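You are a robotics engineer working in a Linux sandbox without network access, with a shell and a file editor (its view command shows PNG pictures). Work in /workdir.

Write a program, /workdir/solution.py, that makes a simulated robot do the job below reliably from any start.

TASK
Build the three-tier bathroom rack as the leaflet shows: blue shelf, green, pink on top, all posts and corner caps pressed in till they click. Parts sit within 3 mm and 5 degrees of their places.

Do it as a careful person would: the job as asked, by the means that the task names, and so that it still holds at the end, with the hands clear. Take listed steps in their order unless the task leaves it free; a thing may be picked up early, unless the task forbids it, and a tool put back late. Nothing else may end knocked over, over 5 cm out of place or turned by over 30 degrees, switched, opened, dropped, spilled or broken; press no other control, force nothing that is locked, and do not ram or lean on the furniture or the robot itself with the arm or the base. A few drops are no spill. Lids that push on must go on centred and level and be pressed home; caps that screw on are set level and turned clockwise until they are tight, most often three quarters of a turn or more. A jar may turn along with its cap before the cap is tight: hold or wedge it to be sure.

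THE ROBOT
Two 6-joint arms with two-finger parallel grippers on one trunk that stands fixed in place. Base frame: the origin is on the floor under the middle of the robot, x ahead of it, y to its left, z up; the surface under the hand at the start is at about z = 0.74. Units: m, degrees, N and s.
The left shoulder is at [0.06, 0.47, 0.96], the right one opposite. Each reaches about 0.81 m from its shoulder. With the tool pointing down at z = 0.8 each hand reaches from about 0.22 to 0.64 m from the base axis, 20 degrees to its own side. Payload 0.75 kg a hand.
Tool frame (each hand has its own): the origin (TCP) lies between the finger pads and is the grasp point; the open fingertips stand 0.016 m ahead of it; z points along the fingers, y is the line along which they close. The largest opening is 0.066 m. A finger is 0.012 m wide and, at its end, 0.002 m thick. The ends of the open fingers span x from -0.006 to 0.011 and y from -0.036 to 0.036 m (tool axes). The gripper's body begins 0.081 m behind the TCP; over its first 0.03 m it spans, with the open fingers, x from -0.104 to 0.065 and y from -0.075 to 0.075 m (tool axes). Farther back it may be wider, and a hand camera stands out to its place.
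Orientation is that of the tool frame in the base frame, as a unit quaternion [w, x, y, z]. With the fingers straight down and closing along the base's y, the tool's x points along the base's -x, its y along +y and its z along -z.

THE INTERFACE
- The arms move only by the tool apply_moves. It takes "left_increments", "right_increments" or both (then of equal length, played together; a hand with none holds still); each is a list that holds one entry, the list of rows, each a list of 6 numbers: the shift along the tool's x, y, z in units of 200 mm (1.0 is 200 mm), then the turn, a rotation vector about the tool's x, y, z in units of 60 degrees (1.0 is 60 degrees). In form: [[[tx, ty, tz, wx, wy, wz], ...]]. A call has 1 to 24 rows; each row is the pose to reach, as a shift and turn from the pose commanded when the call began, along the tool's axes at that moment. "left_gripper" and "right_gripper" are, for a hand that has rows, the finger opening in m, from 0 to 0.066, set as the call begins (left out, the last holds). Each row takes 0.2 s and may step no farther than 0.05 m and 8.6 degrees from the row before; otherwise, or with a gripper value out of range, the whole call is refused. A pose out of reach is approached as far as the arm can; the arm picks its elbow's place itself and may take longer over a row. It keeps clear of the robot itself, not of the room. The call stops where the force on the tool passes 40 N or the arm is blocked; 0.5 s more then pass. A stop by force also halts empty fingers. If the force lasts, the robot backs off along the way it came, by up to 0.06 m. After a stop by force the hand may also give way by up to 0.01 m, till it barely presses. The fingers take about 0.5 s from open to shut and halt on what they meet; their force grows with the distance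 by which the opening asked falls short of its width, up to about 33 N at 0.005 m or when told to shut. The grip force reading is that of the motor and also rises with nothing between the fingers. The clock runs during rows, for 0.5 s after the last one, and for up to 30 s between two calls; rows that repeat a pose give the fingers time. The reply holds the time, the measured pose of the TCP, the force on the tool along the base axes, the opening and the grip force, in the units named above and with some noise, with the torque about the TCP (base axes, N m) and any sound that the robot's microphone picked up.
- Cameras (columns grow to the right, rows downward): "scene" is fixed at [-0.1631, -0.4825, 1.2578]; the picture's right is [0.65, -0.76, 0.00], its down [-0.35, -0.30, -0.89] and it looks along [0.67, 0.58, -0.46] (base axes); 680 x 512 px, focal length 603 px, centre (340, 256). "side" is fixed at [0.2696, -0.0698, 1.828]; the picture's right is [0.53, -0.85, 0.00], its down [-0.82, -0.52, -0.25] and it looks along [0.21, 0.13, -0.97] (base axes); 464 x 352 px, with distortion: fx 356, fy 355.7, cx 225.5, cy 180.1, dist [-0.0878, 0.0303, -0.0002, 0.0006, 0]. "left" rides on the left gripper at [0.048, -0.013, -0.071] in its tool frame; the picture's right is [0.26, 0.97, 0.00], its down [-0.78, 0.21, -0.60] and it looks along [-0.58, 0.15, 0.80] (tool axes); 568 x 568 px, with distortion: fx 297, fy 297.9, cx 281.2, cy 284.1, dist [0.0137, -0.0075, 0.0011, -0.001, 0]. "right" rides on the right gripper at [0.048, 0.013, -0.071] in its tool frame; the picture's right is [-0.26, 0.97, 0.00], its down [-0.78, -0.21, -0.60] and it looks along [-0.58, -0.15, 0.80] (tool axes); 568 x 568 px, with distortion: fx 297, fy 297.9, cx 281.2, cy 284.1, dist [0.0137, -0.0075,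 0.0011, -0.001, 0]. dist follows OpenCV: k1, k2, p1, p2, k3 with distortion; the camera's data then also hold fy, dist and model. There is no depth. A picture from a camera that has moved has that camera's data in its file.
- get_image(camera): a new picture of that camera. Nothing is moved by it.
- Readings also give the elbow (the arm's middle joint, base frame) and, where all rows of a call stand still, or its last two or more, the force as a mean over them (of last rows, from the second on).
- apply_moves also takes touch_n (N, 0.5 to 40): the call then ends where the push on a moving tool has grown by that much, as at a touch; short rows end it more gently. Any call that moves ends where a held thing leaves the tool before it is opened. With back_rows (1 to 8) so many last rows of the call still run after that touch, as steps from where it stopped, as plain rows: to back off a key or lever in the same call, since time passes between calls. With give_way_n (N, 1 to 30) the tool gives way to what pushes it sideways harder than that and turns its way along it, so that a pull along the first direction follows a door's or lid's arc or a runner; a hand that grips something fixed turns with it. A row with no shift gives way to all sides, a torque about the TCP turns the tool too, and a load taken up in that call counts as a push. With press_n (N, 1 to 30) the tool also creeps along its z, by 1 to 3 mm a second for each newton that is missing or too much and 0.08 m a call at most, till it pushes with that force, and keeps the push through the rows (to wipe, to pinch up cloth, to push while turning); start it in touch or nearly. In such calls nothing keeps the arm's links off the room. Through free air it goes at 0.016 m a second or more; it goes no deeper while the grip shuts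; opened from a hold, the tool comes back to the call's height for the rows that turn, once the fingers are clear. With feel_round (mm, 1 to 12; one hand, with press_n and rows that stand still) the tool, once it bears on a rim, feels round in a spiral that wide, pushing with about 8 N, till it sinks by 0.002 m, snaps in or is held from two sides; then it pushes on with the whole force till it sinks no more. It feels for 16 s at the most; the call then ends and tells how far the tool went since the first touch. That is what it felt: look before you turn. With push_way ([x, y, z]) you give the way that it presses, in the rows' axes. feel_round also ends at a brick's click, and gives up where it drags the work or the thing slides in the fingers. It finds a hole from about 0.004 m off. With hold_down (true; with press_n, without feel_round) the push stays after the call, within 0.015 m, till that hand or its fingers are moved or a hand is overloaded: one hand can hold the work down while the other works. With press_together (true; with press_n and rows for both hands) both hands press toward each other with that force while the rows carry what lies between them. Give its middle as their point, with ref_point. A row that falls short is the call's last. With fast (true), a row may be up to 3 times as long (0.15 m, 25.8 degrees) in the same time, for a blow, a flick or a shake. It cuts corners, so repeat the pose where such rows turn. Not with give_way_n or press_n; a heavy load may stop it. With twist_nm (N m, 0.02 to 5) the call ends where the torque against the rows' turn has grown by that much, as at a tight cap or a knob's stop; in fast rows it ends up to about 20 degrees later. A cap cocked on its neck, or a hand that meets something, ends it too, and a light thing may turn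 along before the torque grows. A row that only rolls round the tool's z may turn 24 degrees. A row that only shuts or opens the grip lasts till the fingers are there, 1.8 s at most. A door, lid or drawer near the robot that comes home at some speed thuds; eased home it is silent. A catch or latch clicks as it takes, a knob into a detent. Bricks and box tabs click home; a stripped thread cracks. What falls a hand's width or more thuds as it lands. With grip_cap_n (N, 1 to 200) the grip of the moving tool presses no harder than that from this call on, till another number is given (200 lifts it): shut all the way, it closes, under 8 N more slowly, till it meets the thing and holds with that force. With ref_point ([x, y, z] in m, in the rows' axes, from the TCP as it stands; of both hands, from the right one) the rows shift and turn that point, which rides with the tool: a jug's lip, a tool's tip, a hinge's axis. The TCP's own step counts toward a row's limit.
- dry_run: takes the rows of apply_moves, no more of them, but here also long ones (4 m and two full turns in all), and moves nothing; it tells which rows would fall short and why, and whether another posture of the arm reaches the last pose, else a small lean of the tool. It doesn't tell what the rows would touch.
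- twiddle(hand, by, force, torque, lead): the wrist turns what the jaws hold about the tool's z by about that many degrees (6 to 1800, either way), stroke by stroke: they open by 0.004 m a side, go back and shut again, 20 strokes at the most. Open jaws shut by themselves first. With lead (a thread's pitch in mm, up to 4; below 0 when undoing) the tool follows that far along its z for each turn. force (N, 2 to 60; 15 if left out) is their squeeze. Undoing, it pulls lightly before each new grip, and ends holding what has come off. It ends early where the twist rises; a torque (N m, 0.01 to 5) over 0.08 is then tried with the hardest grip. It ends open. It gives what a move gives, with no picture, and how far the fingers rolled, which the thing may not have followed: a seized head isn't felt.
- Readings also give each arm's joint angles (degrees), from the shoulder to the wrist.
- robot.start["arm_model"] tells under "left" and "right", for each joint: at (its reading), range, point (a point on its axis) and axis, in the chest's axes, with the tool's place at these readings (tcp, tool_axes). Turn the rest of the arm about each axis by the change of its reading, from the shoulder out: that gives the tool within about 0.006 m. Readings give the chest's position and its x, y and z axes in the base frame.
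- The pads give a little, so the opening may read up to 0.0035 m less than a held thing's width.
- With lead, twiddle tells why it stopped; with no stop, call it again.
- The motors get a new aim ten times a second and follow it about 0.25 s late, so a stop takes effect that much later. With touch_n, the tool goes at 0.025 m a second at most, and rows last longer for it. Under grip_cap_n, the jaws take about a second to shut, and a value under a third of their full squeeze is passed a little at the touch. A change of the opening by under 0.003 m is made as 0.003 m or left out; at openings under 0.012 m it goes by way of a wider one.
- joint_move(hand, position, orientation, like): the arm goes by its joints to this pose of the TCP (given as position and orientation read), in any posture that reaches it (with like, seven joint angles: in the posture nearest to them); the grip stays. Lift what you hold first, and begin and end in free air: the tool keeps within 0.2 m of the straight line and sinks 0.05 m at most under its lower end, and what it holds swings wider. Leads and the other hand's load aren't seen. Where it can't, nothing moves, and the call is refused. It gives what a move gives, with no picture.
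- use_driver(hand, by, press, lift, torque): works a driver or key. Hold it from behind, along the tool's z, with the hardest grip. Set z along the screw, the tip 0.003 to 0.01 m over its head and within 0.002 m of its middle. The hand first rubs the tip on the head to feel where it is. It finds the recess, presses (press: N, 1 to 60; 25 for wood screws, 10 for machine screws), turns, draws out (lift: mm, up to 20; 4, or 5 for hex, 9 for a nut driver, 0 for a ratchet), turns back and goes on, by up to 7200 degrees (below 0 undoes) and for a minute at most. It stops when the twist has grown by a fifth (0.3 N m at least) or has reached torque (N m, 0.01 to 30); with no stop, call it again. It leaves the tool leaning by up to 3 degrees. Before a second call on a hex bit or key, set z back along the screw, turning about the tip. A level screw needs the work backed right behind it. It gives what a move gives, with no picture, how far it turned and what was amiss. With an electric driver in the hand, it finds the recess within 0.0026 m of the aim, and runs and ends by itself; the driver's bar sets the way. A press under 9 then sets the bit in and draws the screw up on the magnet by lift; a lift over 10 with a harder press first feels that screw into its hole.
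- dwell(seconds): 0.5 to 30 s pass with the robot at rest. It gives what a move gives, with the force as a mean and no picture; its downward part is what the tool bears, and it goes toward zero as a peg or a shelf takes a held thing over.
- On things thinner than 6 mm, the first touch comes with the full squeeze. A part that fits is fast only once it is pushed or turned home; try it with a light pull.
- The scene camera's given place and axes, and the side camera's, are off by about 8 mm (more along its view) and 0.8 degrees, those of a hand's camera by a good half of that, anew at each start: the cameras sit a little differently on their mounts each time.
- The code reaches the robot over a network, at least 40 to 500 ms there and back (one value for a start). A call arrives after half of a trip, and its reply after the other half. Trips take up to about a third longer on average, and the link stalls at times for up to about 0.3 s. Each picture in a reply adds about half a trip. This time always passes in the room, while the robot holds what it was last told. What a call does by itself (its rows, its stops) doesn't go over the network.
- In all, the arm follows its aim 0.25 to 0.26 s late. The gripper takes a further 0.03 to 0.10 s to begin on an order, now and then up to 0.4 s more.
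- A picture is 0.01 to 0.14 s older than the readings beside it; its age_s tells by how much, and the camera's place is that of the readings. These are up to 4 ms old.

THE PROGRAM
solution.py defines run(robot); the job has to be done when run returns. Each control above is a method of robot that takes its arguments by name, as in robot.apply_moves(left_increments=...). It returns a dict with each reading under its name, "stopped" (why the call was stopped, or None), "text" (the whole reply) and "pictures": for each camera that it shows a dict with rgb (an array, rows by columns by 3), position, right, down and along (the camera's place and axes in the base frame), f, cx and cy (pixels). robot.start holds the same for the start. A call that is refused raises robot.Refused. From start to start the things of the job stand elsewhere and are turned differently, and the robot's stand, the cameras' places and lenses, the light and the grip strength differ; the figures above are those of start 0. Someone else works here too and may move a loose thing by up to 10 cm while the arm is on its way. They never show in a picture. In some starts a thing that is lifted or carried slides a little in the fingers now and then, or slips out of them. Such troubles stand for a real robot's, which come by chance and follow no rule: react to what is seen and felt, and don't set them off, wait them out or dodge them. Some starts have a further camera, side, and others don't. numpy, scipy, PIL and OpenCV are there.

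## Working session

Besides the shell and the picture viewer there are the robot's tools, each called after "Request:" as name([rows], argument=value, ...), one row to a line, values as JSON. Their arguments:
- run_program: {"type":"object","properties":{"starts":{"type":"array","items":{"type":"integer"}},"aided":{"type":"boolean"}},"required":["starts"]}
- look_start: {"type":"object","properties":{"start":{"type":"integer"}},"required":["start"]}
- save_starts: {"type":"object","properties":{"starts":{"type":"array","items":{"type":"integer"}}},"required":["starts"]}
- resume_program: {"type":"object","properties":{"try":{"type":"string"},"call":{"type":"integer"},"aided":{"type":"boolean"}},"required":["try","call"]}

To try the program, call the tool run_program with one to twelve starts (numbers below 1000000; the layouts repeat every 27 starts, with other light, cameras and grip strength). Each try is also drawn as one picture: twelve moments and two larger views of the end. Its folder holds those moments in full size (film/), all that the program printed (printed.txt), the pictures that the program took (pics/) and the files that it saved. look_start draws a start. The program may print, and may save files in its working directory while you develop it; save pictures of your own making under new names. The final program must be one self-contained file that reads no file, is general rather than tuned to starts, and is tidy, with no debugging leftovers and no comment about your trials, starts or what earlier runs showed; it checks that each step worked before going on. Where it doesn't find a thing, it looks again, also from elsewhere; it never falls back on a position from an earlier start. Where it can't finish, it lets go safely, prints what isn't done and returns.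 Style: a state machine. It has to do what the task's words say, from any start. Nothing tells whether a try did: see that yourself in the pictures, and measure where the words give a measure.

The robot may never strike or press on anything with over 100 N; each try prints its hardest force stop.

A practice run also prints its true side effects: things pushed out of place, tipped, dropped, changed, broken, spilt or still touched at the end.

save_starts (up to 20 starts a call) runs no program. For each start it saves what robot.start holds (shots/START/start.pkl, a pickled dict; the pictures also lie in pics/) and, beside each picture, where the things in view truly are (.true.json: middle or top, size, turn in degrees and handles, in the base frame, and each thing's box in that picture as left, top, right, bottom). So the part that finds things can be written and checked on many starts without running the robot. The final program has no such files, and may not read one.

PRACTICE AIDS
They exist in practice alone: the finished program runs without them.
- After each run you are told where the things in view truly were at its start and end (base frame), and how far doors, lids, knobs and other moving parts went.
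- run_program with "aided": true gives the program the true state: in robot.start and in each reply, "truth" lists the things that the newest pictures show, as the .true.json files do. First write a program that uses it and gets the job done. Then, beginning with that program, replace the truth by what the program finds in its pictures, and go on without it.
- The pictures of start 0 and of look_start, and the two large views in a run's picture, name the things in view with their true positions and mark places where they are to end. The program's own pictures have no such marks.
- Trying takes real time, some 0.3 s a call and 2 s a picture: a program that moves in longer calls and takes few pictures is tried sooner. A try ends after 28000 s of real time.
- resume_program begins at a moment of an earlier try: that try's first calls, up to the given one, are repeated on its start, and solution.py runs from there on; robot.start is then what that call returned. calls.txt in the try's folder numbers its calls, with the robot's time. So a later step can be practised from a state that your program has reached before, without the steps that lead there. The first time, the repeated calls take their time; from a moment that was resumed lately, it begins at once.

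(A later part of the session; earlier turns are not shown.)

```bash
cd /workdir/src; cat 75_hands.py
```

```text
# ------------------------------------------------------- what the hands do

SEARCH_PATTERN = np.array([0 * X, 0 * X, X, -X, Y, -Y]) * 1.5 * MM
TIP = np.array([PAD, 0, FINGERTIP])
EMPTY = 0.8 * MM        # shut fingers read less than this
SHIFTS = [pose(None, (x * MM, 0, z * MM)) for x, z in product((0, -4.8, 4.8), (0, -5, 7))]
SLIDES = [shift @ pose(turn(Y * tilt * DEG)) for tilt in (0, -11, 11) for shift in SHIFTS]      # between the pads


def sight_pin(shots, kind, expected, prior, reaches=(12, 8, 5, 3, 2, 2)):
    return fit(shots, pin_marks(kind), expected, prior, reaches)


def sight_load(arm, sight, slides=SLIDES):
    """Fit a hand's load where it should be, unless it fits clearly better where it may have slid to."""
    def merit(fitted):
        # A shelf fits about as well one floor slot along, so a shift across the pads must earn its place.
        across = carry(inverse(arm.pose) @ fitted.pose @ inverse(arm.load.grasp), TIP)[0] - PAD
        return fitted.hits * fitted.share / (1 + (across / 0.012) ** 2)

    found = sight(arm.pose @ arm.load.grasp)
    slid = sight(max((sight(arm.pose @ slide @ arm.load.grasp) for slide in slides), key=merit).pose)
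    LOG_('  slid?', round(merit(slid) / max(merit(found), 1), 2), round(slid.share, 2), gap(slid.pose, found.pose) / np.repeat([MM, DEG], 3))
    lead = 1.3 if arm.load.what is CAP else 1.15
    return slid if slid.share > 0.45 and merit(slid) > lead * merit(found) else found


def past_load(shot):
    """The picture without what the hand's load hides."""
    load = shot.arm.load
    if load is None:
        return shot
    if load.what in COLOURS:
        return shot.without([], cv2.dilate(shot.coloured(load.what).astype(np.uint8), np.ones((25, 25), np.uint8)))
    return shot.without(Pin(load.what, shot.tool @ load.grasp).pieces)


class Hands:
    """The two arms' skills. Each checks its own result and raises Trouble if it is amiss."""

    def __init__(self, robot):
        self.left, self.right = Arm(robot, 'left'), Arm(robot, 'right')
        self.scene = Scene(self.left.chain.shoulder)
        self.random = np.random.default_rng(0)

    @property
    def holder(self):
        return next((arm for arm in (self.left, self.right) if arm.load is not None), None)

    def other(self, arm):
        return self.right if arm is self.left else self.left

    def other_cloud(self, arm):
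        other = self.other(arm)
        held = [] if other.load is None else [other.load.cloud(other.pose @ other.load.grasp)]
        return np.vstack([arm_cloud(other, other.q)] + held)

    # Travel

    def travel(self, arm, q, opening=None):
        """Go to a posture round all that is known. False if there is no way."""
        widest = max(arm.opening, opening or 0)
        alone, beside = (Space(arm, clouds, widest, arm.load).clearance(q) for clouds in ([], [self.other_cloud(arm)]))
        if beside < min(alone, 0.018):
            return False
        route = Space(arm, self.scene.obstacles() + [self.other_cloud(arm)], widest, arm.load).route(q)
        if route is not None:
            arm.swing(*route, opening=opening)
        return route is not None

    def park(self, arm):
        rest = arm.chain.shoulder + (0.27, -0.06 * np.sign(arm.chain.shoulder[1]), 0.15)
        axes = aimed(arm.azimuth(rest), 0, np.clip(arm.q[5], -90 * DEG, 90 * DEG))
        if not self.travel(arm, arm.solve(pose(axes, rest))):
            raise Trouble(f'the {arm.side} arm finds no way to its rest')

    def go(self, arm, T, opening=None):
        """Go to a tool pose, sending the other arm away if it is in the way."""
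        q = None if T is None else arm.solve(T)
        if q is None:
            raise Trouble(f"a place is out of the {arm.side} arm's reach")
        if not self.travel(arm, q, opening):
            self.park(self.other(arm))
            if not self.travel(arm, q, opening):
                raise Trouble(f'the {arm.side} arm finds no way')

    @staticmethod
    def draw_back(arm, way):
        """Shift the tool by as much of this way as the arm can."""
        for share in (1, 0.7, 0.4):
            if arm.line_to(shifted(arm.pose, share * way), 0.01) is not None:
                return arm.slide(shifted(arm.pose, share * way), 0.008)

    def get_clear(self, arm):
        """Feel whether the load is still there, and take the hand out of close quarters."""
        load = arm.load
        if load is not None and arm.grip(0) < EMPTY:
            arm.load = None
            if load.what in COLOURS:
                T = arm.pose @ load.grasp
                self.scene.shelves[load.what] = flat_pose(*T[:2, 3], load.rest[2, 3], heading(T[:3, 0]))
        space = Space(arm, self.scene.obstacles() + [self.other_cloud(arm)], None, arm.load)
        if space.clearance(arm.q) < 0.012:
            if arm.load is None:
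                self.let_go(arm)
            else:
                self.draw_back(arm, 0.03 * Z)

    # Gripping

    def close_on(self, arm, tool, grip, what):
        """Come in along the fingers and shut them."""
        arm.slide(backed(tool, 4 * MM))
        arm.settle(backed(tool, 2 * MM), TIP, (0.8 * MM, 1.2 * MM, 1.8 * MM), twist=1.5 * DEG)
        if norm(gap(tool, arm.pose)[:3]) > 6 * MM:
            raise Trouble(f'something is in the way of the {arm.side} hand')
        arm.slide(tool, touching=True)
        self.shut_on(arm, grip, what)

    def shut_on(self, arm, grip, what, excess=3 * MM):
        """Shut the fingers, and feel whether the part is between them."""
        width = arm.grip(0)
        LOG_('  shut on', what, round(width / MM, 1), 'of', grip.width / MM)
        if not max(grip.width - 5 * MM, EMPTY) < width < grip.width + excess:
            arm.grip(grip.opening)
            self.draw_back(arm, -STANDOFF * arm.pose[:3, 2])
            raise Trouble(f'the {arm.side} hand shut to {width / MM:.1f} mm on a {what}')

    def let_go(self, arm, play=12 * MM):
        """Open a little and draw back along the fingers."""
        arm.load = None
        arm.grip(arm.opening + play)
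        self.draw_back(arm, -0.045 * arm.pose[:3, 2])

    def gauge_pin(self, arm, shot):
        """Measure how the pin sits in the fingers, unless they hold it by a peg and so hide it."""
        kind = arm.load.what
        if not 0 < arm.load.held_at < kind.body:
            return
        prior = spread_in(shot.tool, (2, 0.5, 2), (0.6, 4, 0.6))
        found = sight_load(arm, lambda T: sight_pin([shot], kind, T, prior, (10, 7, 5, 3, 2, 2)))
        DEBUG('gauge', shot, kind, found, shot.tool @ arm.load.grasp)
        if found.share < 0.4:
            raise Trouble(f'the {kind.name} is not seen in the {arm.side} hand')
        arm.load.grasp = inverse(shot.tool) @ found.pose

    def look_closely(self, arm, pin):
        """Place a loose pin exactly, from the hand that hovers over it."""
        shot, guesses = arm.look(), [pin.pose]
        if pin.kind is CAP:
            guesses.append(lying(CAP, pin.middle, heading(-pin.pose[:3, 2])))
        spread = ((8, 8, 2), (1.5, 1.5, 0.1)) if pin.upright else ((2, 8, 8), (15, 1.5, 0.1))
        found = max((sight_pin([shot], pin.kind, T, spread_in(T, *spread)) for T in guesses), key=lambda f: f.hits)
        DEBUG('pick', shot, pin.kind, found, pin.pose)
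        if found.share < 0.45:
            raise Trouble(f'a {pin.kind.name} is not where it was')
        pin.pose = found.pose

    def pick_pin(self, pin, arm, grips):
        """Take a loose post or cap, after a close look at it."""
        for attempt in range(5):
            _, grip = best_grip(arm, self.scene.obstacles(pin), pin.pose, grips)
            if grip is None:
                raise Trouble(f'the {arm.side} hand has no grip on a {pin.kind.name}')
            hover = backed(pin.pose @ inverse(grip.grasp), STANDOFF)
            way = gap(hover, arm.pose)
            if attempt and norm(way[:3]) < 0.01 and norm(way[3:]) < 10 * DEG:
                break
            self.go(arm, hover, grip.opening)
            self.look_closely(arm, pin)
        else:
            raise Trouble(f'the {pin.kind.name} keeps shifting')
        if abs(arm.opening - grip.opening) > 3 * MM:
            arm.grip(grip.opening)
        self.close_on(arm, pin.pose @ inverse(grip.grasp), grip, pin.kind.name)
        self.scene.pins.remove(pin)
        rough = grip.slew is not None
        T = pin.pose @ grip.slew if rough else pin.pose
        arm.load = Load(pin.kind, inverse(arm.pose) @ T, None if pin.upright else T, rough)
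        self.draw_back(arm, 0.03 * Z)
        if not rough:
            arm.load.centre()
            if pin.kind is POST:
                self.gauge_pin(arm, arm.look())

    def set_pin_down(self, arm, place):
        pin, tool = Pin(arm.load.what, place), place @ inverse(arm.load.grasp)
        self.go(arm, shifted(tool, 0.03 * Z))
        arm.slide(shifted(tool, 4 * MM * Z), 0.008)
        arm.settle(shifted(tool, 3 * MM * Z), TIP, (3 * MM, 3 * MM, MM), np.eye(3), 3 * DEG)
        arm.slide(tool, touching=True)
        self.scene.pins.append(pin)
        self.let_go(arm)
        return pin

    def sweep(self, cap, arm, first, last):
        """Push a cap along the table with the held post."""
        tip = carry(arm.load.grasp, -PEG * Z)
        self.go(arm, shifted(first, 0.04 * Z))
        arm.slide(shifted(first, 3 * MM * Z), 0.008)
        arm.settle(first, tip, (3 * MM, 3 * MM, MM), np.eye(3), 3 * DEG)
        arm.slide(last, 0.004, touching=True)
        cap.pose = shifted(cap.pose, gap(last, first)[:3] - 0.016 * unit(gap(last, first)[:3]))
        self.draw_back(arm, 0.04 * Z)
        self.gauge_pin(arm, arm.look())

    # From hand to hand

    def plan_handover(self, giver, grips):
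        """A posture of the giver from which the other hand can take the pin, and that grip."""
        taker, side = self.other(giver), np.sign(giver.chain.shoulder[1])
        random, options = self.random, []
        for _ in range(2500):
            place = random.uniform((0.32, -0.2, 0.93), (0.52, 0.2, 1.15))
            azimuth, tilt, roll = random.uniform((10, 20, -180), (110, 100, 180)) * DEG
            tool, grip = pose(aimed(side * azimuth, tilt, roll), place), grips[random.integers(len(grips))]
            q_take = taker.solve(tool)
            q_give = None if q_take is None else giver.solve(tool @ grip.grasp @ inverse(giver.load.grasp))
            if q_give is not None:
                sight = unit(tool[:3, :3] @ (0.07 * Z - taker.mount[:3, 3]))
                risk = 3 * place[2] + 4 * abs(place[0] - 0.47)      # of losing the pin, should it fall
                cost = strain(taker, q_take) + strain(giver, q_give) + 2 * sight[2] + risk
                options.append((cost, q_give, tool, grip))
        obstacles, best = self.scene.obstacles(), (np.inf, None, None)
        for cost, q_give, tool, grip in sorted(options, key=lambda option: option[0]):
            if cost >= best[0]:
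                break
            way = [taker.solve(backed(tool, back)) for back in (0, STANDOFF)]
            away = giver.solve(backed(giver.pose_at(q_give), 0.045))
            if way[1] is None or away is None or np.abs([way[1] - way[0], away - q_give]).max() > 30 * DEG:
                continue
            room = min([Space(taker, obstacles, grip.opening).clearance(q) for q in way]
                       + [Space(giver, obstacles, None, giver.load).clearance(q) for q in (q_give, away)])
            between = Space(taker, [arm_cloud(giver, q_give)], grip.opening).clearance(way[0])
            if room > 0.022 and between > 0:
                best = min(best, (cost + 2 * np.exp(-between / (3 * MM)), q_give, grip), key=lambda b: b[0])
        return best[1:]

    def meet(self, giver, q, grip):
        """Bring the hands together and look at the pin. Gives its pose, or None if it can't be taken from here."""
        taker, load = self.other(giver), giver.load
        self.go(giver, giver.pose_at(q))
        hover = backed(giver.pose @ load.grasp @ inverse(grip.grasp), STANDOFF)
        if taker.solve(hover) is None:
            return None
        self.go(taker, hover, grip.opening)
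        if giver.grip(0) < EMPTY:
            raise Trouble(f'the {giver.side} hand has lost its {load.what.name}')
        pin, shot = giver.pose @ load.grasp, taker.look()
        # Seen from its peg, a cap's outline tells little of its distance and nothing of its tilt.
        spread, slides = ((3, 3, 0.8), SHIFTS) if load.peg_is_free else (3, SLIDES)
        found = sight_load(giver, lambda T: sight_pin([shot], load.what, T, spread_in(T, spread, (2, 2, 0.1))), slides)
        DEBUG('take', shot, load.what, found, pin)
        if found.share < 0.35:
            return None
        if norm(found.pose[:3, 3] - pin[:3, 3]) > 0.012 or angle_between(found.pose[:3, 2], pin[:3, 2]) > 10 * DEG:
            load.grasp = inverse(giver.pose) @ found.pose
            return None
        return found.pose

    def take_head(self, taker, cap, grip):
        """Shut on the head of an offered cap, and give its pose.

        The giver's fingers lie just behind the head, and its arm creeps, so this is done by eye.
        """
        taker.slide(backed(cap @ inverse(grip.grasp), 5 * MM))
        for _ in range(7):
            shot = taker.look()
            found = sight_pin([shot], CAP, cap, spread_in(cap, 3, (0.3, 0.3, 0.1)))
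            DEBUG('closer', shot, CAP, found, cap)
            cap = found.pose if found.share > 0.6 else cap
            if np.abs(gap(inverse(taker.pose) @ cap, grip.grasp)[:3] - 0.5 * MM * Z).max() < 2 * MM:
                self.shut_on(taker, grip, CAP.name, excess=-0.5 * MM)
                return cap
            taker.settle(cap @ inverse(grip.grasp), TIP, 1.2 * MM, twist=2 * DEG)
        raise Trouble(f'the {taker.side} hand does not come into line with the cap')

    def hand_over(self, giver):
        """The other hand takes the pin by its free end."""
        taker, load = self.other(giver), giver.load
        if load.what is POST and load.held_at > POST.body / 2:
            load.grasp = load.grasp @ POST_ENDS_SWAPPED
        for _ in range(3):
            q, grip = self.plan_handover(giver, top_grips(load.what, peg=load.peg_is_free))
            pin = None if grip is None else self.meet(giver, q, grip)
            LOG_('  handover', grip is not None, pin is not None)
            if pin is None:
                continue
            if load.what is CAP and not load.peg_is_free:
                pin = self.take_head(taker, pin, grip)
            else:
                self.close_on(taker, pin @ inverse(grip.grasp), grip, load.what.name)
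            taker.load = Load(load.what, inverse(taker.pose) @ pin)
            taker.load.centre()
            return self.let_go(giver)
        load.rough = True
        raise Trouble(f'the {load.what.name} cannot be passed from hand to hand')

    # Building

    def sight_tier(self, shot, tier):
        """The pose of the rack's top shelf."""
        expected = self.scene.tier_pose(tier)
        view = past_load(shot).without([piece for pin in self.scene.rack_pins() for piece in pin.pieces
                                        if pin.pose[2, 3] > expected[2, 3] - 0.01])
        found = refine_shelf(view, COLOURS[tier], expected, spread_in(expected, (10, 10, 3), (1, 1, 3)))
        DEBUG('tier', view, COLOURS[tier], found, expected)
        if not good_shelf(found):
            raise Trouble('the rack is not where it was')
        self.scene.note_tier(found.pose)
        return found.pose

    def pose_over(self, shelf, hole, grasp, obstacles, room=0.012):
        """The tool pose that brings a held pin to a shelf's hole, with the camera over the shelf; or None."""
        arm, options = self.left, []
        space = Space(arm, obstacles, 0.032)
        for spin in np.arange(24) * np.pi / 12:
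            tool = shelf @ pose(turn(Z * spin), hole) @ inverse(grasp)
            way = [arm.solve(shifted(tool, lift * Z)) for lift in (-0.005, 0.045)]
            if way[0] is not None and way[1] is not None:
                facing = unit(shelf[:3, :3] @ -hole) @ tool[:3, 0]
                options.append((strain(arm, way[0]) + strain(arm, way[1]) - min(facing, 0.6), tool, way))
        return next((tool for _, tool, way in sorted(options, key=lambda option: option[0])
                     if space.clearance(way[1]) > room), None)

    def hover_over(self, tier, corner, grasp, opening=None):
        for room in (0.012, 0.006, 0.001):
            tool = self.pose_over(self.scene.tier_pose(tier), HOLES[corner], grasp, self.scene.obstacles(), room)
            if tool is not None:
                self.go(self.left, shifted(tool, 0.04 * Z), opening)
                return tool
        raise Trouble('a corner of the rack is out of reach')

    def seat_pin(self, tier, corner):
        """Put the left hand's pin into a corner, press it and let go."""
        arm, scene = self.left, self.scene
        self.hover_over(tier, corner, arm.load.grasp)
        clicks = arm.clicks
        for offset in SEARCH_PATTERN:
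            shot = arm.look()
            self.gauge_pin(arm, shot)
            shelf, grasp = self.sight_tier(shot, tier), arm.load.grasp
            seat = pose(frame_along(shelf[:3, 2], (shot.tool @ grasp)[:3, 0]), carry(shelf, HOLES[corner]) + offset)
            tool, tip = seat @ inverse(grasp), carry(grasp, -PEG * Z)
            if self.feel_in(tool, tip, PEG):
                break
            arm.slide(shifted(tool, 0.04 * Z))
        else:
            raise Trouble(f'the {arm.load.what.name} does not find its hole')
        arm.load = None
        scene.seated.add((tier, corner))
        if arm.clicks <= clicks:
            arm.press(tip, 20, 5 * MM)
        self.let_go(arm)
        if arm.clicks > clicks:
            scene.clicked.add((tier, corner))

    def feel_in(self, tool, point, depth, twist=1.0 * DEG):
        """Lower the left hand's load over the last bit of a plug fit. False if it sits on the rim."""
        arm = self.left
        above = shifted(tool, (depth + 4 * MM) * Z)
        arm.slide(above)
        arm.settle(above, point, axes=np.eye(3), twist=twist)
        LOG_('  above', (carry(arm.pose, point) - carry(tool, point)) / MM, gap(arm.pose, tool)[3:] / DEG, arm.force)
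        for lift, leeway in ((depth - 6 * MM, 3.8 * MM), (0, 6 * MM)):
            arm.slide(shifted(tool, lift * Z), 0.004, touching=True)
            LOG_('  feel_in', lift, (carry(arm.pose, point) - carry(tool, point)) / MM, arm.force)
            if (carry(arm.pose, point) - carry(tool, point))[2] > lift + leeway:
                return False
        return True

    def press_home(self, tier, corner):
        """Press on a seated pin with the shut fingers."""
        arm, scene, top = self.left, self.scene, TIER_PINS[tier].top * Z
        tool = self.hover_over(tier, corner, grasp_at(DOWN, top, 0), 0.0)
        shelf, clicks = self.sight_tier(arm.look(), tier), arm.clicks
        tool = shifted(tool, carry(shelf, HOLES[corner] + top) - carry(tool, TIP))
        arm.slide(shifted(tool, 8 * MM * Z))
        arm.settle(shifted(tool, 8 * MM * Z), TIP)
        arm.slide(tool, 0.004, touching=True)
        proud = arm.press(TIP, 35, 8 * MM) - carry(tool, TIP)[2]
        LOG_('  pressed home', arm.clicks - clicks, proud / MM)
        arm.slide(shifted(tool, 0.03 * Z))
        if arm.clicks > clicks:
            scene.clicked.add((tier, corner))
        elif abs(proud) > 3 * MM:
            raise Trouble(f'a {TIER_PINS[tier].name} does not go home')

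    # Shelves

    def gauge_shelf(self, arm, shot):
        """Measure how the shelf sits in the fingers."""
        colour = arm.load.what
        found = sight_load(arm, lambda T: refine_shelf(shot, colour, T, belief(4 * MM, 3 * DEG)))
        DEBUG('held', shot, colour, found, shot.tool @ arm.load.grasp)
        if found.share < 0.4 or found.hits < 25:
            raise Trouble(f'the {colour} shelf is not seen in the hand')
        arm.load.grasp = inverse(shot.tool) @ found.pose

    def shelf_goal(self, grasp, place, space, lifts=(-0.005, 0.05)):
        """Cost and tool pose for holding a shelf at a place, either way round, and this far above it."""
        arm, options = self.left, []
        for half_turn in (0, np.pi):
            tool = place @ pose(turn(Z * half_turn)) @ inverse(grasp)
            way = [arm.solve(shifted(tool, lift * Z)) for lift in lifts]
            if all(q is not None and space.clearance(q, 0.02) > 0 for q in way):
                options.append((max(strain(arm, q) for q in way), tool))
        return min(options, key=lambda option: option[0], default=(None, None))

    def shelf_grip(self, shelf, place, here, there):
        """A grip by which a shelf can be taken among the obstacles here and set down among those there."""
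        space = Space(self.left, there, 0.024)
        _, grip = best_grip(self.left, here, shelf, WALL_GRIPS, lambda way: self.shelf_goal(way.grasp, place, space)[0])
        return grip

    def holding_at(self, place):
        """The tool pose that brings the held shelf to a place."""
        space = Space(self.left, self.scene.fixtures())
        _, tool = self.shelf_goal(self.left.load.grasp, place, space, (0, 0.03))
        if tool is None:
            raise Trouble("the shelf's place is out of reach")
        return tool

    def pick_shelf(self, colour, place):
        """Take a shelf by a wall, so that it can be set down at this place."""
        arm, scene = self.left, self.scene
        for attempt in range(5):
            shelf, others = scene.shelves[colour], scene.obstacles(colour)
            grip = self.shelf_grip(shelf, place, others, others)
            if grip is None:
                raise Trouble(f'no grip on the {colour} shelf')
            hover = backed(shelf @ inverse(grip.grasp), STANDOFF)
            way = gap(hover, arm.pose)
            if attempt and norm(way[:3]) < 0.01 and norm(way[3:]) < 5 * DEG:
                break
            self.go(arm, hover, grip.opening)
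            shot = arm.look()
            found = refine_shelf(shot, colour, shelf, spread_in(shelf, (10, 10, 3), (1, 1, 3)))
            DEBUG('shelf', shot, colour, found, shelf)
            if not good_shelf(found):
                raise Trouble(f'the {colour} shelf is not where it was')
            scene.shelves[colour] = found.pose
        else:
            raise Trouble(f'the {colour} shelf keeps shifting')
        self.close_on(arm, shelf @ inverse(grip.grasp), grip, 'shelf')
        arm.load = Load(colour, inverse(arm.pose) @ shelf, scene.shelves.pop(colour))
        self.draw_back(arm, 0.03 * Z)
        self.gauge_shelf(arm, arm.look())

    def set_shelf_down(self, place):
        arm, colour = self.left, self.left.load.what
        self.go(arm, shifted(self.holding_at(place), 0.03 * Z))
        self.gauge_shelf(arm, arm.look())
        tool = self.holding_at(place)
        arm.slide(shifted(tool, -3 * MM * Z), 0.008, touching=True)
        self.scene.shelves[colour] = tool @ arm.load.grasp
        self.let_go(arm, 18 * MM)

    def peep_past_shelf(self, shot):
        """A tool pose near the held shelf's place from which the camera sees much of the rack."""
        arm, scene, view = self.left, self.scene, past_load(shot)
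        tool = self.holding_at(scene.tier_pose(scene.tiers))
        edges = carry(scene.tier_pose(scene.tiers - 1), SHELF_EDGES[0])
        space, options = Space(arm, scene.obstacles(), None, arm.load), []
        for way in lattice((-0.15, -0.15, 0.045), (0.15, 0.15, 0.075), 0.031):
            q = arm.solve(shifted(tool, way))
            if q is not None and space.clearance(q) > 0.015:
                seen = view.lookup(view.free, view.project(carry(inverse(shifted(tool, way) @ arm.mount), edges)))
                options.append((8 * norm(way) + strain(arm, q) - 10 * min(seen.mean(), 0.4), shifted(tool, way)))
        return min(options, key=lambda option: option[0], default=(0, None))[1]

    def seat_shelf(self):
        """Lower the held shelf on to the four posts and let go."""
        arm, scene = self.left, self.scene
        tier = scene.tiers
        for offset in SEARCH_PATTERN:
            self.go(arm, self.peep_past_shelf(arm.look()))
            self.sight_tier(arm.look(), tier - 1)
            place = shifted(scene.tier_pose(tier), offset)
            self.go(arm, shifted(self.holding_at(place), 0.03 * Z))
            self.gauge_shelf(arm, arm.look())
            if self.feel_in(self.holding_at(place), arm.load.grasp[:3, 3], PEG, 0.35 * DEG):
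                self.gauge_shelf(arm, arm.look())
                heights = carry(arm.pose @ arm.load.grasp, HOLES)[:, 2] - place[2, 3]
                LOG_('  corner heights', heights / MM)
                if heights.max() < 7 * MM:
                    scene.tiers += 1
                    return self.let_go(arm, 18 * MM)
            self.draw_back(arm, 0.03 * Z)
            self.gauge_shelf(arm, arm.look())
        raise Trouble('the shelf does not find the posts')
```

```bash
cd /workdir/src; cat 80_eyes.py 90_job.py
```

```text
# -------------------------------------------------------- what the eyes do

SHELF_LOOKOUTS = ((0.42, 0.16), (0.40, 0.44), (0.60, 0.52), (0.58, 0.22), (0.45, 0.62), (0.45, -0.05))
TABLE_LOOKOUTS = ((0.36, 0.70), (0.58, 0.62), (0.34, 0.48), (0.60, 0.40), (0.33, 0.24), (0.60, 0.20),
                  (0.46, 0.12), (0.62, 0.04), (0.33, 0.04), (0.33, -0.08), (0.62, -0.04), (0.48, -0.12),
                  (0.62, -0.20), (0.31, -0.20), (0.56, -0.34), (0.34, -0.34))
WHOLE_TABLE = (0.14, -0.56), (FARTHEST, 1.1)


class Eyes:
    """Looks for the parts with the hand cameras and keeps the scene up to date."""

    def __init__(self, hands):
        self.hands, self.scene = hands, hands.scene
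        self.random = hands.random
        self.first_shots = []

    def look_at(self, arm, point, distances=(0.17, 0.3), choices=12):
        """A picture of a point, from the steepest of some random postures that show it."""
        space, options = Space(arm, self.scene.obstacles(), None if arm.load else OPEN, arm.load), []
        aim = np.array([-0.25, 0.4, 1] if arm.load else [-0.12, 0, 1])      # past the fingers and their load
        for n in range(8000):
            distance = self.random.uniform(*distances) + 0.04 * (n // 1000)
            swerve, tilt, roll = self.random.uniform((-50, -25, -130), (50, 55, 130)) * DEG
            axes = aimed(arm.azimuth(point) + swerve, tilt, roll)
            tool = pose(axes, point - axes @ aim * distance)
            q = arm.solve(tool)
            if q is not None and space.clearance(q) > space.margin + 5 * MM:
                slant = angle_between(carry(tool, arm.mount[:3, 3]) - point, Z)
                options.append((2 * slant ** 2 + strain(arm, q), tool))
            if len(options) >= choices or options and n > 2000:
                break
        else:
            raise Trouble(f'the {arm.side} camera cannot be brought to see a place')
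        self.hands.go(arm, min(options, key=lambda option: option[0])[1], None if arm.load else OPEN)
        return past_load(arm.look())

    def look_round(self, points):
        hands = self.hands
        return [self.look_at(hands.left if point[1] > 0 else hands.right, np.array(point)) for point in points]

    # Before the work

    def spot_shelves(self, shot):
        found = {colour: find_shelf(shot, colour, TABLE + SHELF_HEIGHT[colour]) for colour in COLOURS}
        found = {colour: sight for colour, sight in found.items() if sight is not None}
        self.scene.shelves.update({colour: sight.pose for colour, sight in found.items()})
        return found

    def find_shelves(self):
        for x, y in SHELF_LOOKOUTS * 2:
            self.spot_shelves(self.look_at(self.hands.left, np.array([x, y, TABLE]), (0.26, 0.36)))
            if len(self.scene.shelves) == len(COLOURS):
                return
        raise Trouble('not all shelves are seen')

    def calibrate(self):
        """Look at the shelves from many sides till each arm's errors are known."""
        hands, scene = self.hands, self.scene
        calibration, self.first_shots = Calibration([hands.left, hands.right]), []
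        for arm, farthest in ((hands.left, 0.28), (hands.right, 0.36)):
            hands.park(hands.other(arm))
            for n in range(30):
                nearest = min(COLOURS, key=lambda colour: scene.shelves[colour][1, 3])
                colour = COLOURS[n % 3] if arm is hands.left else nearest
                shot = self.look_at(arm, scene.shelves[colour][:3, 3], (0.14, farthest), choices=1)
                self.first_shots.append(shot)
                for colour, found in self.spot_shelves(shot).items():
                    calibration.add(shot, colour, found)
                useful = {tuple(view[1]) for view in calibration.views if view[0] is arm}
                if len(useful) > 3 and calibration.solve() < 2.5 and len(useful) >= 12:
                    break
            else:
                raise Trouble(f'the {arm.side} arm cannot be calibrated')
            arm.calibrated = True
            LOG_(arm.side, n, np.median(calibration.misfits), arm.errors / np.r_[[DEG] * 12, [MM] * 3, [DEG] * 3, [MM] * 3])
        for shot in self.first_shots:
            shot.relocate()

    # Taking stock

    def best_sight(self, shots, colour, height):
        """The pose of a level shelf at about this height, from the pictures that show most of it."""
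        shots = sorted(shots, key=lambda shot: -(shot.coloured(colour) & shot.free).sum())[:4]
        sights = [sight for sight in (find_shelf(shot, colour, height) for shot in shots) if sight is not None]
        return max(sights, key=lambda sight: sight.hits).pose if sights else None

    def chart_shelves(self, shots):
        """Place the rack and the loose shelves. False if one isn't found."""
        scene = self.scene
        if scene.tiers < len(COLOURS) and len(scene.clicked) == scene.tiers * len(HOLES):
            colour, place = COLOURS[scene.tiers], scene.tier_pose(scene.tiers)
            T = self.best_sight(shots, colour, place[2, 3])
            if T is not None and norm(T[:3, 3] - place[:3, 3]) < 6 * MM:
                scene.tiers += 1
                del scene.shelves[colour]
        top = self.best_sight(shots, COLOURS[scene.tiers - 1], scene.tier_pose(scene.tiers - 1)[2, 3])
        if top is None:
            return False
        scene.note_tier(top)
        for colour in COLOURS[scene.tiers:]:
            T = self.best_sight(shots, colour, TABLE + SHELF_HEIGHT[colour])
            if T is None:
                return False
            scene.shelves[colour] = T
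        return True

    def filled_corners(self, shots):
        """The corners of the top shelf in which a pin is seen."""
        tier = self.scene.tiers - 1
        return {(tier, corner) for corner in range(len(HOLES))
                if standing_pin(shots, TIER_PINS[tier], self.scene.seat(tier, corner)[:3, 3]) is not None}

    def bare_cells(self, chart):
        """The cells of the table on which no shelf stands; the shelves and the rack are hidden."""
        scene, (x, y, _) = self.scene, np.moveaxis(chart.cells, -1, 0)
        bare = (x > scene.front) & (y < scene.wall - 8 * MM)
        if len(scene.leaflet):
            bare &= x < np.interp(y, scene.leaflet[:, 1], scene.leaflet[:, 0] - 8 * MM, np.inf, np.inf)
        for T in scene.shelves.values():
            bare &= ~chart.within(T, SHELF_HALF)
        hulls = [carry(T, shelf_hull(colour)) for colour, T in scene.shelves.items()]
        hulls += [carry(scene.tier_pose(tier), shelf_hull(COLOURS[tier])) for tier in range(1, scene.tiers)]
        chart.hide(hulls + [piece for pin in scene.rack_pins() for piece in pin.pieces])
        return bare

    def on_table(self, chart, bare, kinds):
        """The pins on the table, apart from those known."""
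        stand = carry(self.scene.stand, box_corners(np.array([[[*-STAND_HALF, TABLE - STAND_TOP], [*STAND_HALF, 0]]])))
        chart.hide([stand] + [piece for pin in self.scene.pins for piece in pin.pieces])
        return chart.loose_pins(TABLE, bare & ~chart.within(self.scene.stand, STAND_HALF), kinds)

    def strays(self, shots):
        """The pins that have fallen into a shelf or on to the stand."""
        scene = self.scene
        trays = [scene.tier_pose(scene.tiers - 1)] + [scene.shelves[colour] for colour in COLOURS[scene.tiers:]]
        for floor, half in [(shifted(T, -SHELF_FLOOR * Z), SHELF_HALF) for T in trays] + [(scene.stand, STAND_HALF)]:
            kinds = [kind for kind in (POST, CAP) if self.missing(kind)]
            if kinds:
                chart = Chart(shots, floor[:2, 3] - 0.16, floor[:2, 3] + 0.16)
                chart.hide([piece for pin in scene.pins + scene.rack_pins() for piece in pin.pieces])
                yield from chart.loose_pins(floor[2, 3], chart.within(floor, half - 6 * MM), kinds)

    def missing(self, kind):
        """How many pins of a kind are not accounted for."""
        scene, holder = self.scene, self.hands.holder
        known = [pin.kind for pin in scene.pins + scene.rack_pins()] + ([holder.load.what] if holder else [])
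        return max(len(HOLES) * TIER_PINS.count(kind) - known.count(kind), 0)

    def note_pins(self, pins):
        for pin in pins:
            if pin is not None and self.missing(pin.kind):
                self.scene.pins.append(pin)

    def take_stock(self, shots):
        """Bring the scene up to date. True if every part is accounted for."""
        scene = self.scene
        if not scene.charted:
            scene.front, wall, scene.leaflet = Chart(shots + self.first_shots, *WHOLE_TABLE).room()
            scene.wall = max(scene.wall, wall)
        if not self.chart_shelves(shots):
            return False
        if scene.charted:
            below = {seat for seat in scene.seated if seat[0] < scene.tiers - 1}
            scene.seated = below | scene.clicked | self.filled_corners(shots)
        chart = Chart(shots, *WHOLE_TABLE)
        bare = self.bare_cells(chart)
        stand = chart.stand(bare)
        if stand is None:
            return False
        scene.stand, scene.pins = stand, []
        self.note_pins(standing_pin(chart.shots, POST, socket) for socket in carry(stand, SOCKETS))
        self.note_pins(self.on_table(chart, bare, [kind for kind in (POST, CAP) if self.missing(kind)]))
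        self.note_pins(self.strays(shots))
        rightmost = min([pin.middle[1] for pin in scene.pins] + list(carry(stand, outline(STAND_HALF, 0, 0.1))[:, 1]))
        scene.border = min(scene.border, rightmost - 0.07) if scene.charted else rightmost - 0.12
        scene.charted, scene.stale, self.first_shots = True, False, []
        return not self.missing(POST) and not self.missing(CAP)

    def look_at_rack(self, count):
        top = self.scene.tier_pose(self.scene.tiers - 1)[:3, 3]
        return [self.look_at(self.hands.left, top, (0.12, 0.22), 3) for _ in range(count)]

    def survey(self):
        """Look over the whole table, and again from elsewhere if something isn't found."""
        scene, shots = self.scene, []
        scene.stale = True
        for round_ in range(3):
            places = TABLE_LOOKOUTS + self.random.normal(0, 0.03 * round_, (len(TABLE_LOOKOUTS), 2))
            shots += self.look_at_rack(2 * scene.charted)
            shots += self.look_round([(x, min(y, scene.wall - 0.06), TABLE) for x, y in places])
            SHOTS_(shots)
            if self.take_stock(shots):
                return
        if scene.stale:
            raise Trouble('a shelf or the stand is not found')

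    def find_again(self, arm, pin):
        """Find where a pin that was put down or pushed has come to lie."""
        shots = [self.look_at(arm, pin.middle, (0.14, 0.22), 6) for _ in range(3)]
        SHOTS_(shots)
        self.scene.pins.remove(pin)
        chart = Chart(shots, pin.middle - 0.15, pin.middle + 0.15)
        self.note_pins(self.on_table(chart, self.bare_cells(chart), [pin.kind]))
        if self.missing(pin.kind):
            raise Trouble(f'a {pin.kind.name} has rolled away')

    # After the work

    def inspect(self):
        """See that the top shelf is level, at its height, and has all its caps."""
        scene, shots = self.scene, self.look_at_rack(3)
        SHOTS_(shots)
        T = self.best_sight(shots, COLOURS[-1], scene.tier_pose(len(COLOURS) - 1)[2, 3])
        if T is None:
            raise Trouble('the top shelf is not in its place')
        LOG_('  top shelf', (T[:3, 3] - scene.tier_pose(len(COLOURS) - 1)[:3, 3]) / MM, angle_between(T[:3, 2], Z) / DEG)
        scene.note_tier(T)
        while len(self.filled_corners(shots)) < len(HOLES):
            if len(shots) > 8:
                raise Trouble('not all caps are seen on the top shelf')
            shots += self.look_at_rack(2)


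# ------------------------------------------------------- the state machine

MOST_STEPS = 500
MOST_SETBACKS = 7       # in a row, with nothing added to the rack
MOST_DETOURS = 16       # caps moved or swept
MOST_PRESSES = 3        # on a pin that is down but gives no click


class Job:
    """Each state does one step and returns the next state."""

    def __init__(self, robot):
        self.hands = Hands(robot)
        self.scene, self.left, self.right = self.hands.scene, self.hands.left, self.hands.right
        self.eyes, self.planner = Eyes(self.hands), Planner(self.hands)
        self.setbacks = self.detours = 0
        self.shelf_move = None      # a shelf that is to be moved, and its place
        self.presses = Counter()    # by tier and corner

    def run(self, state):
        for _ in range(MOST_STEPS):
            progress = self.scene.tiers + len(self.scene.clicked)
            try:
                STATE(self, state)
                state = state()
            except Trouble as trouble:
                print(f'{state.__name__}: {trouble}')
                self.count_setbacks(self.setbacks + 1)
                state = self.recover
            if state is None:
                return
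            if self.scene.tiers + len(self.scene.clicked) > progress:
                self.count_setbacks(0)
            if self.setbacks > MOST_SETBACKS:
                break
        self.give_up()

    def count_setbacks(self, count):
        self.setbacks = count
        for arm in (self.left, self.right):
            arm.whim = self.hands.random.normal(0, 0.15 * np.clip(count - 1, 0, 3), 6)

    @property
    def tier(self):
        """The tier that is getting its pins."""
        return self.scene.tiers - 1

    @property
    def all_clicks_heard(self):
        return self.left.clicks + self.right.clicks >= len(self.scene.seated)

    def corners_not_in(self, done):
        return [corner for corner in range(len(HOLES)) if (self.tier, corner) not in done]

    # Finding out

    def calibrate(self):
        self.hands.park(self.right)
        self.eyes.find_shelves()
        self.eyes.calibrate()
        return self.survey

    def survey(self):
        self.eyes.survey()
        return self.choose_site

    def choose_site(self):
        self.shelf_move = self.planner.choose_site() if self.scene.tiers == 1 else None
        return self.decide if self.shelf_move is None else self.clear_place

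    def decide(self):
        self.planner.site = self.scene.shelves['blue']
        if self.hands.holder is not None:
            return self.sweep if self.hands.holder.load.what is POST else self.pass_pin
        if self.corners_not_in(self.scene.clicked) != self.corners_not_in(self.scene.seated):
            return self.press_pin
        if self.detours < MOST_DETOURS and self.move_pin(self.planner.pin_to_move()):
            return self.decide
        if self.corners_not_in(self.scene.seated):
            return self.fetch_pin
        return self.check_tier

    # Making room

    def move_pin(self, way, *reserved):
        """Put an awkward pin in a better place. False if there is none to move."""
        if way is None:
            return False
        self.detours += 1
        self.hands.pick_pin(*way)
        arm = self.hands.holder
        self.eyes.find_again(arm, self.hands.set_pin_down(arm, self.planner.resting_place(arm, *reserved)))
        return True

    def clear_place(self):
        if self.left.load is not None:
            self.hands.hand_over(self.left)
        blocking = self.planner.in_the_way(self.shelf_move[1])
        if not blocking:
            return self.move_shelf
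        if self.right.load is not None:
            self.put_away(self.right)
            return self.survey
        if not self.move_pin(self.planner.pin_to_move(blocking), self.shelf_move[1]):
            raise Trouble('the place for a shelf cannot be cleared')
        return self.clear_place

    def move_shelf(self):
        colour, place = self.shelf_move
        self.hands.pick_shelf(colour, place)
        self.hands.set_shelf_down(place)
        return self.choose_site

    def sweep(self):
        """Use the held post as a broom on the caps that lie out of reach."""
        arm = self.hands.holder
        for cap in self.planner.stranded_caps():
            stroke = self.planner.stroke(cap, arm, arm.load)
            if stroke is not None and self.detours < MOST_DETOURS:
                self.detours += 1
                self.hands.sweep(cap, arm, *stroke)
                self.eyes.find_again(arm, cap)
                return self.sweep
        return self.pass_pin

    # Building

    def fetch_pin(self):
        kind = TIER_PINS[self.tier]
        broom = self.planner.broom() if kind is POST and self.detours < MOST_DETOURS else None
        way = broom or self.planner.next_pin(kind, self.planner.direct_ways)
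        if way is not None:
            self.hands.pick_pin(*way)
        elif not self.move_pin(self.planner.next_pin(kind, self.planner.any_ways)):
            raise Trouble(f'no {kind.name} is within reach')
        return self.decide

    def pass_pin(self):
        holder = self.hands.holder
        if holder is self.left and holder.load.in_line:
            return self.seat_pin
        self.hands.hand_over(holder)
        return self.pass_pin

    def seat_pin(self):
        self.hands.seat_pin(self.tier, self.corners_not_in(self.scene.seated)[0])
        return self.decide

    def press_pin(self):
        seat = min(self.scene.seated - self.scene.clicked, key=lambda seat: self.presses[seat])
        if self.all_clicks_heard or self.presses[seat] >= MOST_PRESSES:
            self.scene.clicked.add(seat)
        else:
            self.hands.press_home(*seat)
            self.presses[seat] += 1
        return self.decide

    def check_tier(self):
        """If a click is missing, press the tier's other pins too, and with them those below."""
        seats = {(self.tier, corner) for corner in range(len(HOLES)) if self.presses[self.tier, corner] < MOST_PRESSES}
        if seats and not self.all_clicks_heard:
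            self.scene.clicked -= seats
            return self.decide
        return self.add_shelf if self.scene.tiers < len(COLOURS) else self.inspect

    def add_shelf(self):
        self.hands.pick_shelf(COLOURS[self.scene.tiers], self.scene.tier_pose(self.scene.tiers))
        self.hands.seat_shelf()
        return self.decide

    def inspect(self):
        self.eyes.inspect()
        for arm in (self.left, self.right):
            self.hands.park(arm)
        print('The rack is built.' if self.all_clicks_heard else 'The rack stands, but not every click was heard.')

    # When something is amiss

    def recover(self):
        for arm in sorted((self.left, self.right), key=lambda arm: arm.load is not None):
            self.hands.get_clear(arm)
        holder = self.hands.holder
        if holder is not None and (holder.load.rough or holder.load.what in COLOURS):
            self.put_away(holder)
        return self.survey if self.right.calibrated else self.calibrate

    def give_up(self):
        for arm, step in product((self.left, self.right), (self.hands.get_clear, self.put_away, self.hands.park)):
            try:
                step(arm)
            except Trouble as trouble:
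                print(f'give_up: {trouble}')
        scene = self.scene
        print(f'Not finished: {scene.tiers} of {len(COLOURS)} shelves are in place, and {len(scene.clicked)} '
              f'of {len(HOLES) * len(TIER_PINS)} posts and caps are pressed in.')

    def put_away(self, arm):
        if arm.load is not None and arm.load.what in COLOURS:
            self.hands.set_shelf_down(arm.load.rest)
        elif arm.load is not None:
            self.hands.set_pin_down(arm, self.planner.resting_place(arm))


def run(robot):
    job = Job(robot)
    job.run(job.calibrate)
```

```bash
cd /workdir; cat dev/exp.py | head -120; cat dev/dev_solution.py; sed -n 150,215p runs/053_start618/calls.txt | cut -c1-150
```

```text
from lib import *
import lib,traceback,resource
FH=[None];SPY=[None];CNT=[0]
def LOG_(*a):
    if FH[0] is None:FH[0]=open('log.txt','a')
    print(*a,file=FH[0],flush=True)
def loud(*a):
    LOG_('!!',*a);print(f'[{SPY[0].n} {SPY[0].t:.0f}s]',*a)
class Spy:
    """logs every call"""
    def __init__(s,robot): s.r=robot;s.start=robot.start;s.Refused=robot.Refused;s.n=0;s.t=0;s.truth=robot.start.get('truth');s.calls=open('moves.txt','a');SPY[0]=s
    def __getattr__(s,k):
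        f=getattr(s.r,k)
        def g(**a):
            r=f(**a);s.n+=1
            if r.get('truth'):s.truth=r['truth']
            s.t=r.get('time_s',s.t)
            if k!='get_image' and 'time_s' in r:
                h='right' if 'right_increments' in a or a.get('hand')=='right' else 'left'
                extra=[l for l in r['text'].split('\n') if not l.startswith(('right_','left_','chest','time_s','left joints','right joints','truth','stops so far'))]
                line=('   #',s.n,h[0],'t',r['time_s'],'rows',len(a.get(h+'_increments',[[]])[0]),'p',np.array(r[h+'_position'])*1000,'F',r[h+'_contact_force'],'w',r[h+'_grip_width'],r[h+'_grip_force'],{x:y for x,y in a.items() if 'incr' not in x} or '',extra or '')
                print(*line,file=s.calls,flush=True)
                if extra:LOG_(*line)
            return r
        return g
def pr(T): return f'{T[:3,3]*1000} z{T[:3,2].round(3)} yaw {heading(T[:3,0])/DEG:.2f}'
def pack(s): return dict(rgb=np.float16(s.rgb),eye=s.eye,tool=s.tool,focal=s.focal,centre=s.centre,dist=s.dist,free=np.packbits(s.free),side=s.arm.side,opening=s.opening,q=s.q)
def DEBUG(tag,shot,what,found,expected):
    CNT[0]+=1;g=gap(found.pose,expected)/np.repeat([MM,DEG],3);R=shot.tool[:3,:3]
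    LOG_(f'  [{CNT[0]} #{SPY[0].n}] {tag} {shot.arm.side[0]} {getattr(what,"name",what)} share {found.share:.2f} hits {found.hits:.0f} moved(tool) {R.T@g[:3]} {R.T@g[3:]} in tool {(inverse(shot.tool)@found.pose)[:3,3]/MM}')
    def uv(T):
        if isinstance(what,str):return shot.pixels(carry(T,SHELF_EDGES[0]))
        return shot.pixels(carry(T,silhouette(shot,inverse(shot.eye)@T,what.pieces,3)[0]))
    im=canvas(shot,2);dots(im,uv(expected),2,(0,0,255),2);dots(im,uv(found.pose),2,(0,255,255),3);outline_free(im,shot,2)
    cv2.putText(im,f'{CNT[0]} {tag}',(10,40),0,1.2,(255,255,255),2);cv2.imwrite(f'd{CNT[0]:03d}_{tag}.jpg',im,[1,80])
    pickle.dump(dict(pack(shot),tag=tag,what=getattr(what,'name',what),found=found.pose,expected=expected),open(f'd{CNT[0]:03d}.pkl','wb'))
def SHOTS_(shots):
    pickle.dump([pack(s) for s in shots],open(f'shots_{SPY[0].n}.pkl','wb'));LOG_('  shots',SPY[0].n,len(shots))
class _P(pickle.Pickler):
    def persistent_id(s,o):
        if isinstance(o,(Spy,Fake)):return 'robot'
        if o is POST:return 'POST'
        if o is CAP:return 'CAP'
        if isinstance(o,Shot):return 'shot'
def STATE(job,state):
    s=SPY[0];sc=job.scene
    LOG_(f'== {state.__name__} #{s.n} t {s.t:.0f} tiers {sc.tiers} seated {len(sc.seated)} clicked {len(sc.clicked)} loose {len(sc.pins)}')
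    if state.__name__!='calibrate':_P(open(f'ck_{s.n}.pkl','wb')).dump((job,state.__name__))
def restore(robot,f):
    class U(pickle.Unpickler):
        def persistent_load(s,k):return {'robot':robot,'POST':POST,'CAP':CAP,'shot':None}[k]
    job,name=U(open(f,'rb')).load();job.eyes.first_shots=[];job.__dict__.setdefault('presses',Counter());return job,name
def hooks():
    lib.LOG_,lib.DEBUG,lib.SHOTS_,lib.STATE,lib.print=LOG_,DEBUG,SHOTS_,STATE,loud
def dev_run(robot,run=None,call=None,state=None):
    hooks();robot=Spy(robot);t=time.process_time()
    if run is None: job=Job(robot);name='calibrate'
    else:
        job,name=restore(robot,glob.glob(f'/workdir/runs/{run}/ck_{call}.pkl')[0]);robot.n=call
        job.left.read(robot.start);job.right.read(robot.start)
    try:job.run(getattr(job,state or name))
    except Exception:
        LOG_(traceback.format_exc());print(traceback.format_exc()[-900:])
    loud('end: setbacks',job.setbacks,'detours',job.detours,'cpu',round(time.process_time()-t),'MB',resource.getrusage(0).ru_maxrss//1024)
def dev_resume(robot,*options,patch=None):
    """options: (run,call[,state]); takes the checkpoint whose arms stand as the robot's do"""
    def off(o):
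        job,_=restore(None,f'/workdir/runs/{o[0]}/ck_{o[1]}.pkl')
        return sum(np.abs(a.q-a.chain.angles(robot.start[a.side+'_joint angles'])).sum() for a in(job.left,job.right))
    o=min(options,key=off);print('resuming',o,round(off(o),3))
    if patch:patch(o)
    dev_run(robot,*o)
def inject_drops(robot,p_post=0.15,p_cap=0.2,seed=0):
    """development only: let go of a carried pin now and then"""
    rng=np.random.default_rng([seed,int(abs(robot.start['left_position'][0])*1e5)]);swing,play=Arm.swing,Arm.play
    def swing2(s,*g,**k):
        s._drop=s.load is not None and s.load.what not in COLOURS and rng.random()<(p_post if s.load.what is POST else p_cap) and s.calibrated and not lib.NO_DROP[0]
        try:swing(s,*g,**k)
        finally:s._drop=False
    def play2(s,c,opening=None):
        if not getattr(s,'_drop',False):return play(s,c,opening)
        k=int(rng.uniform(0.1,1)*len(c));k=min(max(k,1),len(c)-1);play(s,c[:k]);s._drop=False
        loud('DROP',s.side,s.load.what.name,(s.pose@s.load.grasp)[:3,3].round(3))
        play(s,c[k:k+2],s.opening+0.012);s.grip(0);s.command=s.q.copy();raise Trouble('injected drop')
    Arm.swing,Arm.play=swing2,play2
    lib.NO_DROP=[False];survey=Eyes.survey
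    def survey2(s):
        lib.NO_DROP[0]=True
        try:survey(s)
        finally:lib.NO_DROP[0]=False
        LOG_('  known',[(p.kind.name,p.middle.round(3).tolist()) for p in s.scene.pins if not p.upright],'missing',s.missing(POST),s.missing(CAP))
    Eyes.survey=survey2
import sys;sys.path.insert(0,'/workdir/dev')
from exp import *
def run(robot): dev_run(robot)
150 347.5 s apply_moves
151 347.6 s get_image
152 350.9 s apply_moves
153 351.0 s get_image
154 354.4 s apply_moves
155 354.5 s get_image
156 359.8 s apply_moves
157 364.6 s apply_moves
158 364.7 s get_image
159 369.6 s apply_moves
160 374.2 s apply_moves
161 374.3 s get_image
162 377.2 s apply_moves
163 377.3 s get_image
164 382.2 s apply_moves
165 382.3 s get_image
166 386.8 s apply_moves
167 391.3 s apply_moves
168 395.7 s apply_moves
169 395.8 s get_image
170 398.3 s apply_moves
171 398.4 s get_image
172 400.9 s apply_moves
173 401.0 s get_image
174 405.9 s apply_moves
175 406.2 s get_image
176 409.3 s apply_moves
177 409.4 s get_image
178 411.9 s apply_moves
179 412.0 s get_image
180 432.3 s apply_moves
181 435.3 s apply_moves
182 435.4 s get_image
183 439.6 s apply_moves
184 443.6 s apply_moves
185 443.7 s get_image
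186 446.2 s apply_moves
187 446.3 s get_image
188 450.9 s apply_moves
189 455.2 s apply_moves
190 455.3 s get_image
191 458.2 s apply_moves
192 458.3 s get_image
193 462.8 s apply_moves
194 462.9 s get_image
195 465.6 s apply_moves
196 465.7 s get_image
197 471.0 s apply_moves
198 471.1 s get_image
199 473.8 s apply_moves
200 473.9 s get_image
201 476.0 s apply_moves
202 476.1 s get_image
203 478.2 s apply_moves
204 478.3 s get_image
205 481.2 s apply_moves
206 481.3 s get_image
207 485.6 s apply_moves
208 490.5 s apply_moves
209 490.6 s get_image
210 494.3 s apply_moves
211 494.4 s get_image
212 498.5 s apply_moves
213 498.6 s get_image
214 500.9 s apply_moves
215 501.0 s get_image
```

```bash
cd /workdir; ls runs/053_start618/pics | grep -E "^(13[0-9]|18[0-3])" ; awk 'NR>1{d=$2-p; if(d>12)print $0, d} {p=$2}' runs/053_start618/calls.txt
```

```text
137_left.json
137_left.png
139_left.json
139_left.png
180_left.json
180_left.png
182_left.json
182_left.png
103 233.2 s apply_moves 16.5
132 290.7 s apply_moves 14.5
180 432.3 s apply_moves 20.3
222 530.0 s apply_moves 19
268 645.0 s apply_moves 12.2
311 769.2 s apply_moves 27.3
361 912.0 s apply_moves 21.9
408 1035.7 s apply_moves 22.3
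458 1186.2 s apply_moves 23
501 1287.4 s apply_moves 21.4
```

```bash
cd /workdir; sed -n 128,142p runs/053_start618/calls.txt; ls runs/053_start618/pics | grep png | tr '\n' ' ' | cut -c1-2500
```

```text
128 270.3 s get_image
129 272.8 s apply_moves
130 274.2 s apply_moves
131 276.2 s apply_moves
132 290.7 s apply_moves
133 294.7 s apply_moves
134 294.8 s get_image
135 299.8 s apply_moves
136 304.4 s apply_moves
137 309.1 s apply_moves
138 313.7 s apply_moves
139 313.8 s get_image
140 318.3 s apply_moves
141 322.5 s apply_moves
142 322.6 s get_image
000_left.png 000_right.png 000_scene.png 000_side.png 003_left.png 006_left.png 008_left.png 012_left.png 015_left.png 019_left.png 023_left.png 025_left.png 031_left.png 035_left.png 037_left.png 041_left.png 045_left.png 048_left.png 050_left.png 054_right.png 057_right.png 061_right.png 063_right.png 066_right.png 068_right.png 072_right.png 074_right.png 077_right.png 079_right.png 081_right.png 084_right.png 086_left.png 089_left.png 091_left.png 093_left.png 097_left.png 099_left.png 101_left.png 104_left.png 106_left.png 110_right.png 113_right.png 116_right.png 118_right.png 121_right.png 124_right.png 126_right.png 129_left.png 137_left.png 139_left.png 145_left.png 153_left.png 155_left.png 163_left.png 169_left.png 172_left.png 174_left.png 178_left.png 180_left.png 182_left.png 185_left.png 187_left.png 190_left.png 194_left.png 196_left.png 198_right.png 203_right.png 205_right.png 207_right.png 209_right.png 211_right.png 214_right.png 218_left.png 221_left.png 223_left.png 226_left.png 228_left.png 231_left.png 233_left.png 235_left.png 237_left.png 239_left.png 241_left.png 243_left.png 247_right.png 249_right.png 251_right.png 253_right.png 255_right.png 257_right.png 259_right.png 263_left.png 265_left.png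 267_left.png 270_left.png 273_left.png 276_left.png 278_left.png 281_left.png 284_left.png 286_left.png 290_left.png 292_left.png 294_right.png 297_right.png 299_right.png 301_right.png 303_right.png 306_right.png 309_right.png 312_left.png 314_left.png 318_left.png 321_left.png 323_left.png 326_left.png 330_left.png 332_left.png 334_left.png 336_left.png 338_left.png 341_right.png 343_right.png 346_right.png 348_right.png 351_right.png 353_right.png 355_right.png 360_left.png 363_left.png 365_left.png 368_left.png 370_left.png 375_left.png 378_left.png 382_left.png 385_left.png 387_left.png 389_left.png 391_left.png 396_right.png 398_right.png 400_right.png 402_right.png 404_right.png 406_right.png 408_right.png 412_left.png 416_left.png 420_left.png 422_left.png 425_left.png 429_left.png 431_left.png 433_left.png 435_left.png 437_left.png 439_left.png 441_left.png 445_right.png 447_right.png 449_right.png 451_right.png 453_right.png 455_right.png 458_right.png 461_left.png 465_left.png 468_left.png 470_left.png 474_left.png 476_left.png 479_left.png 481_left.png 483_left.png 485_left.png 488_left.png 491_left.png 495_right.png 497_right.png 501_right.png 504_right.png 506_right.png 508_right.png 510_right.png 514_left.png 517_left.png
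```

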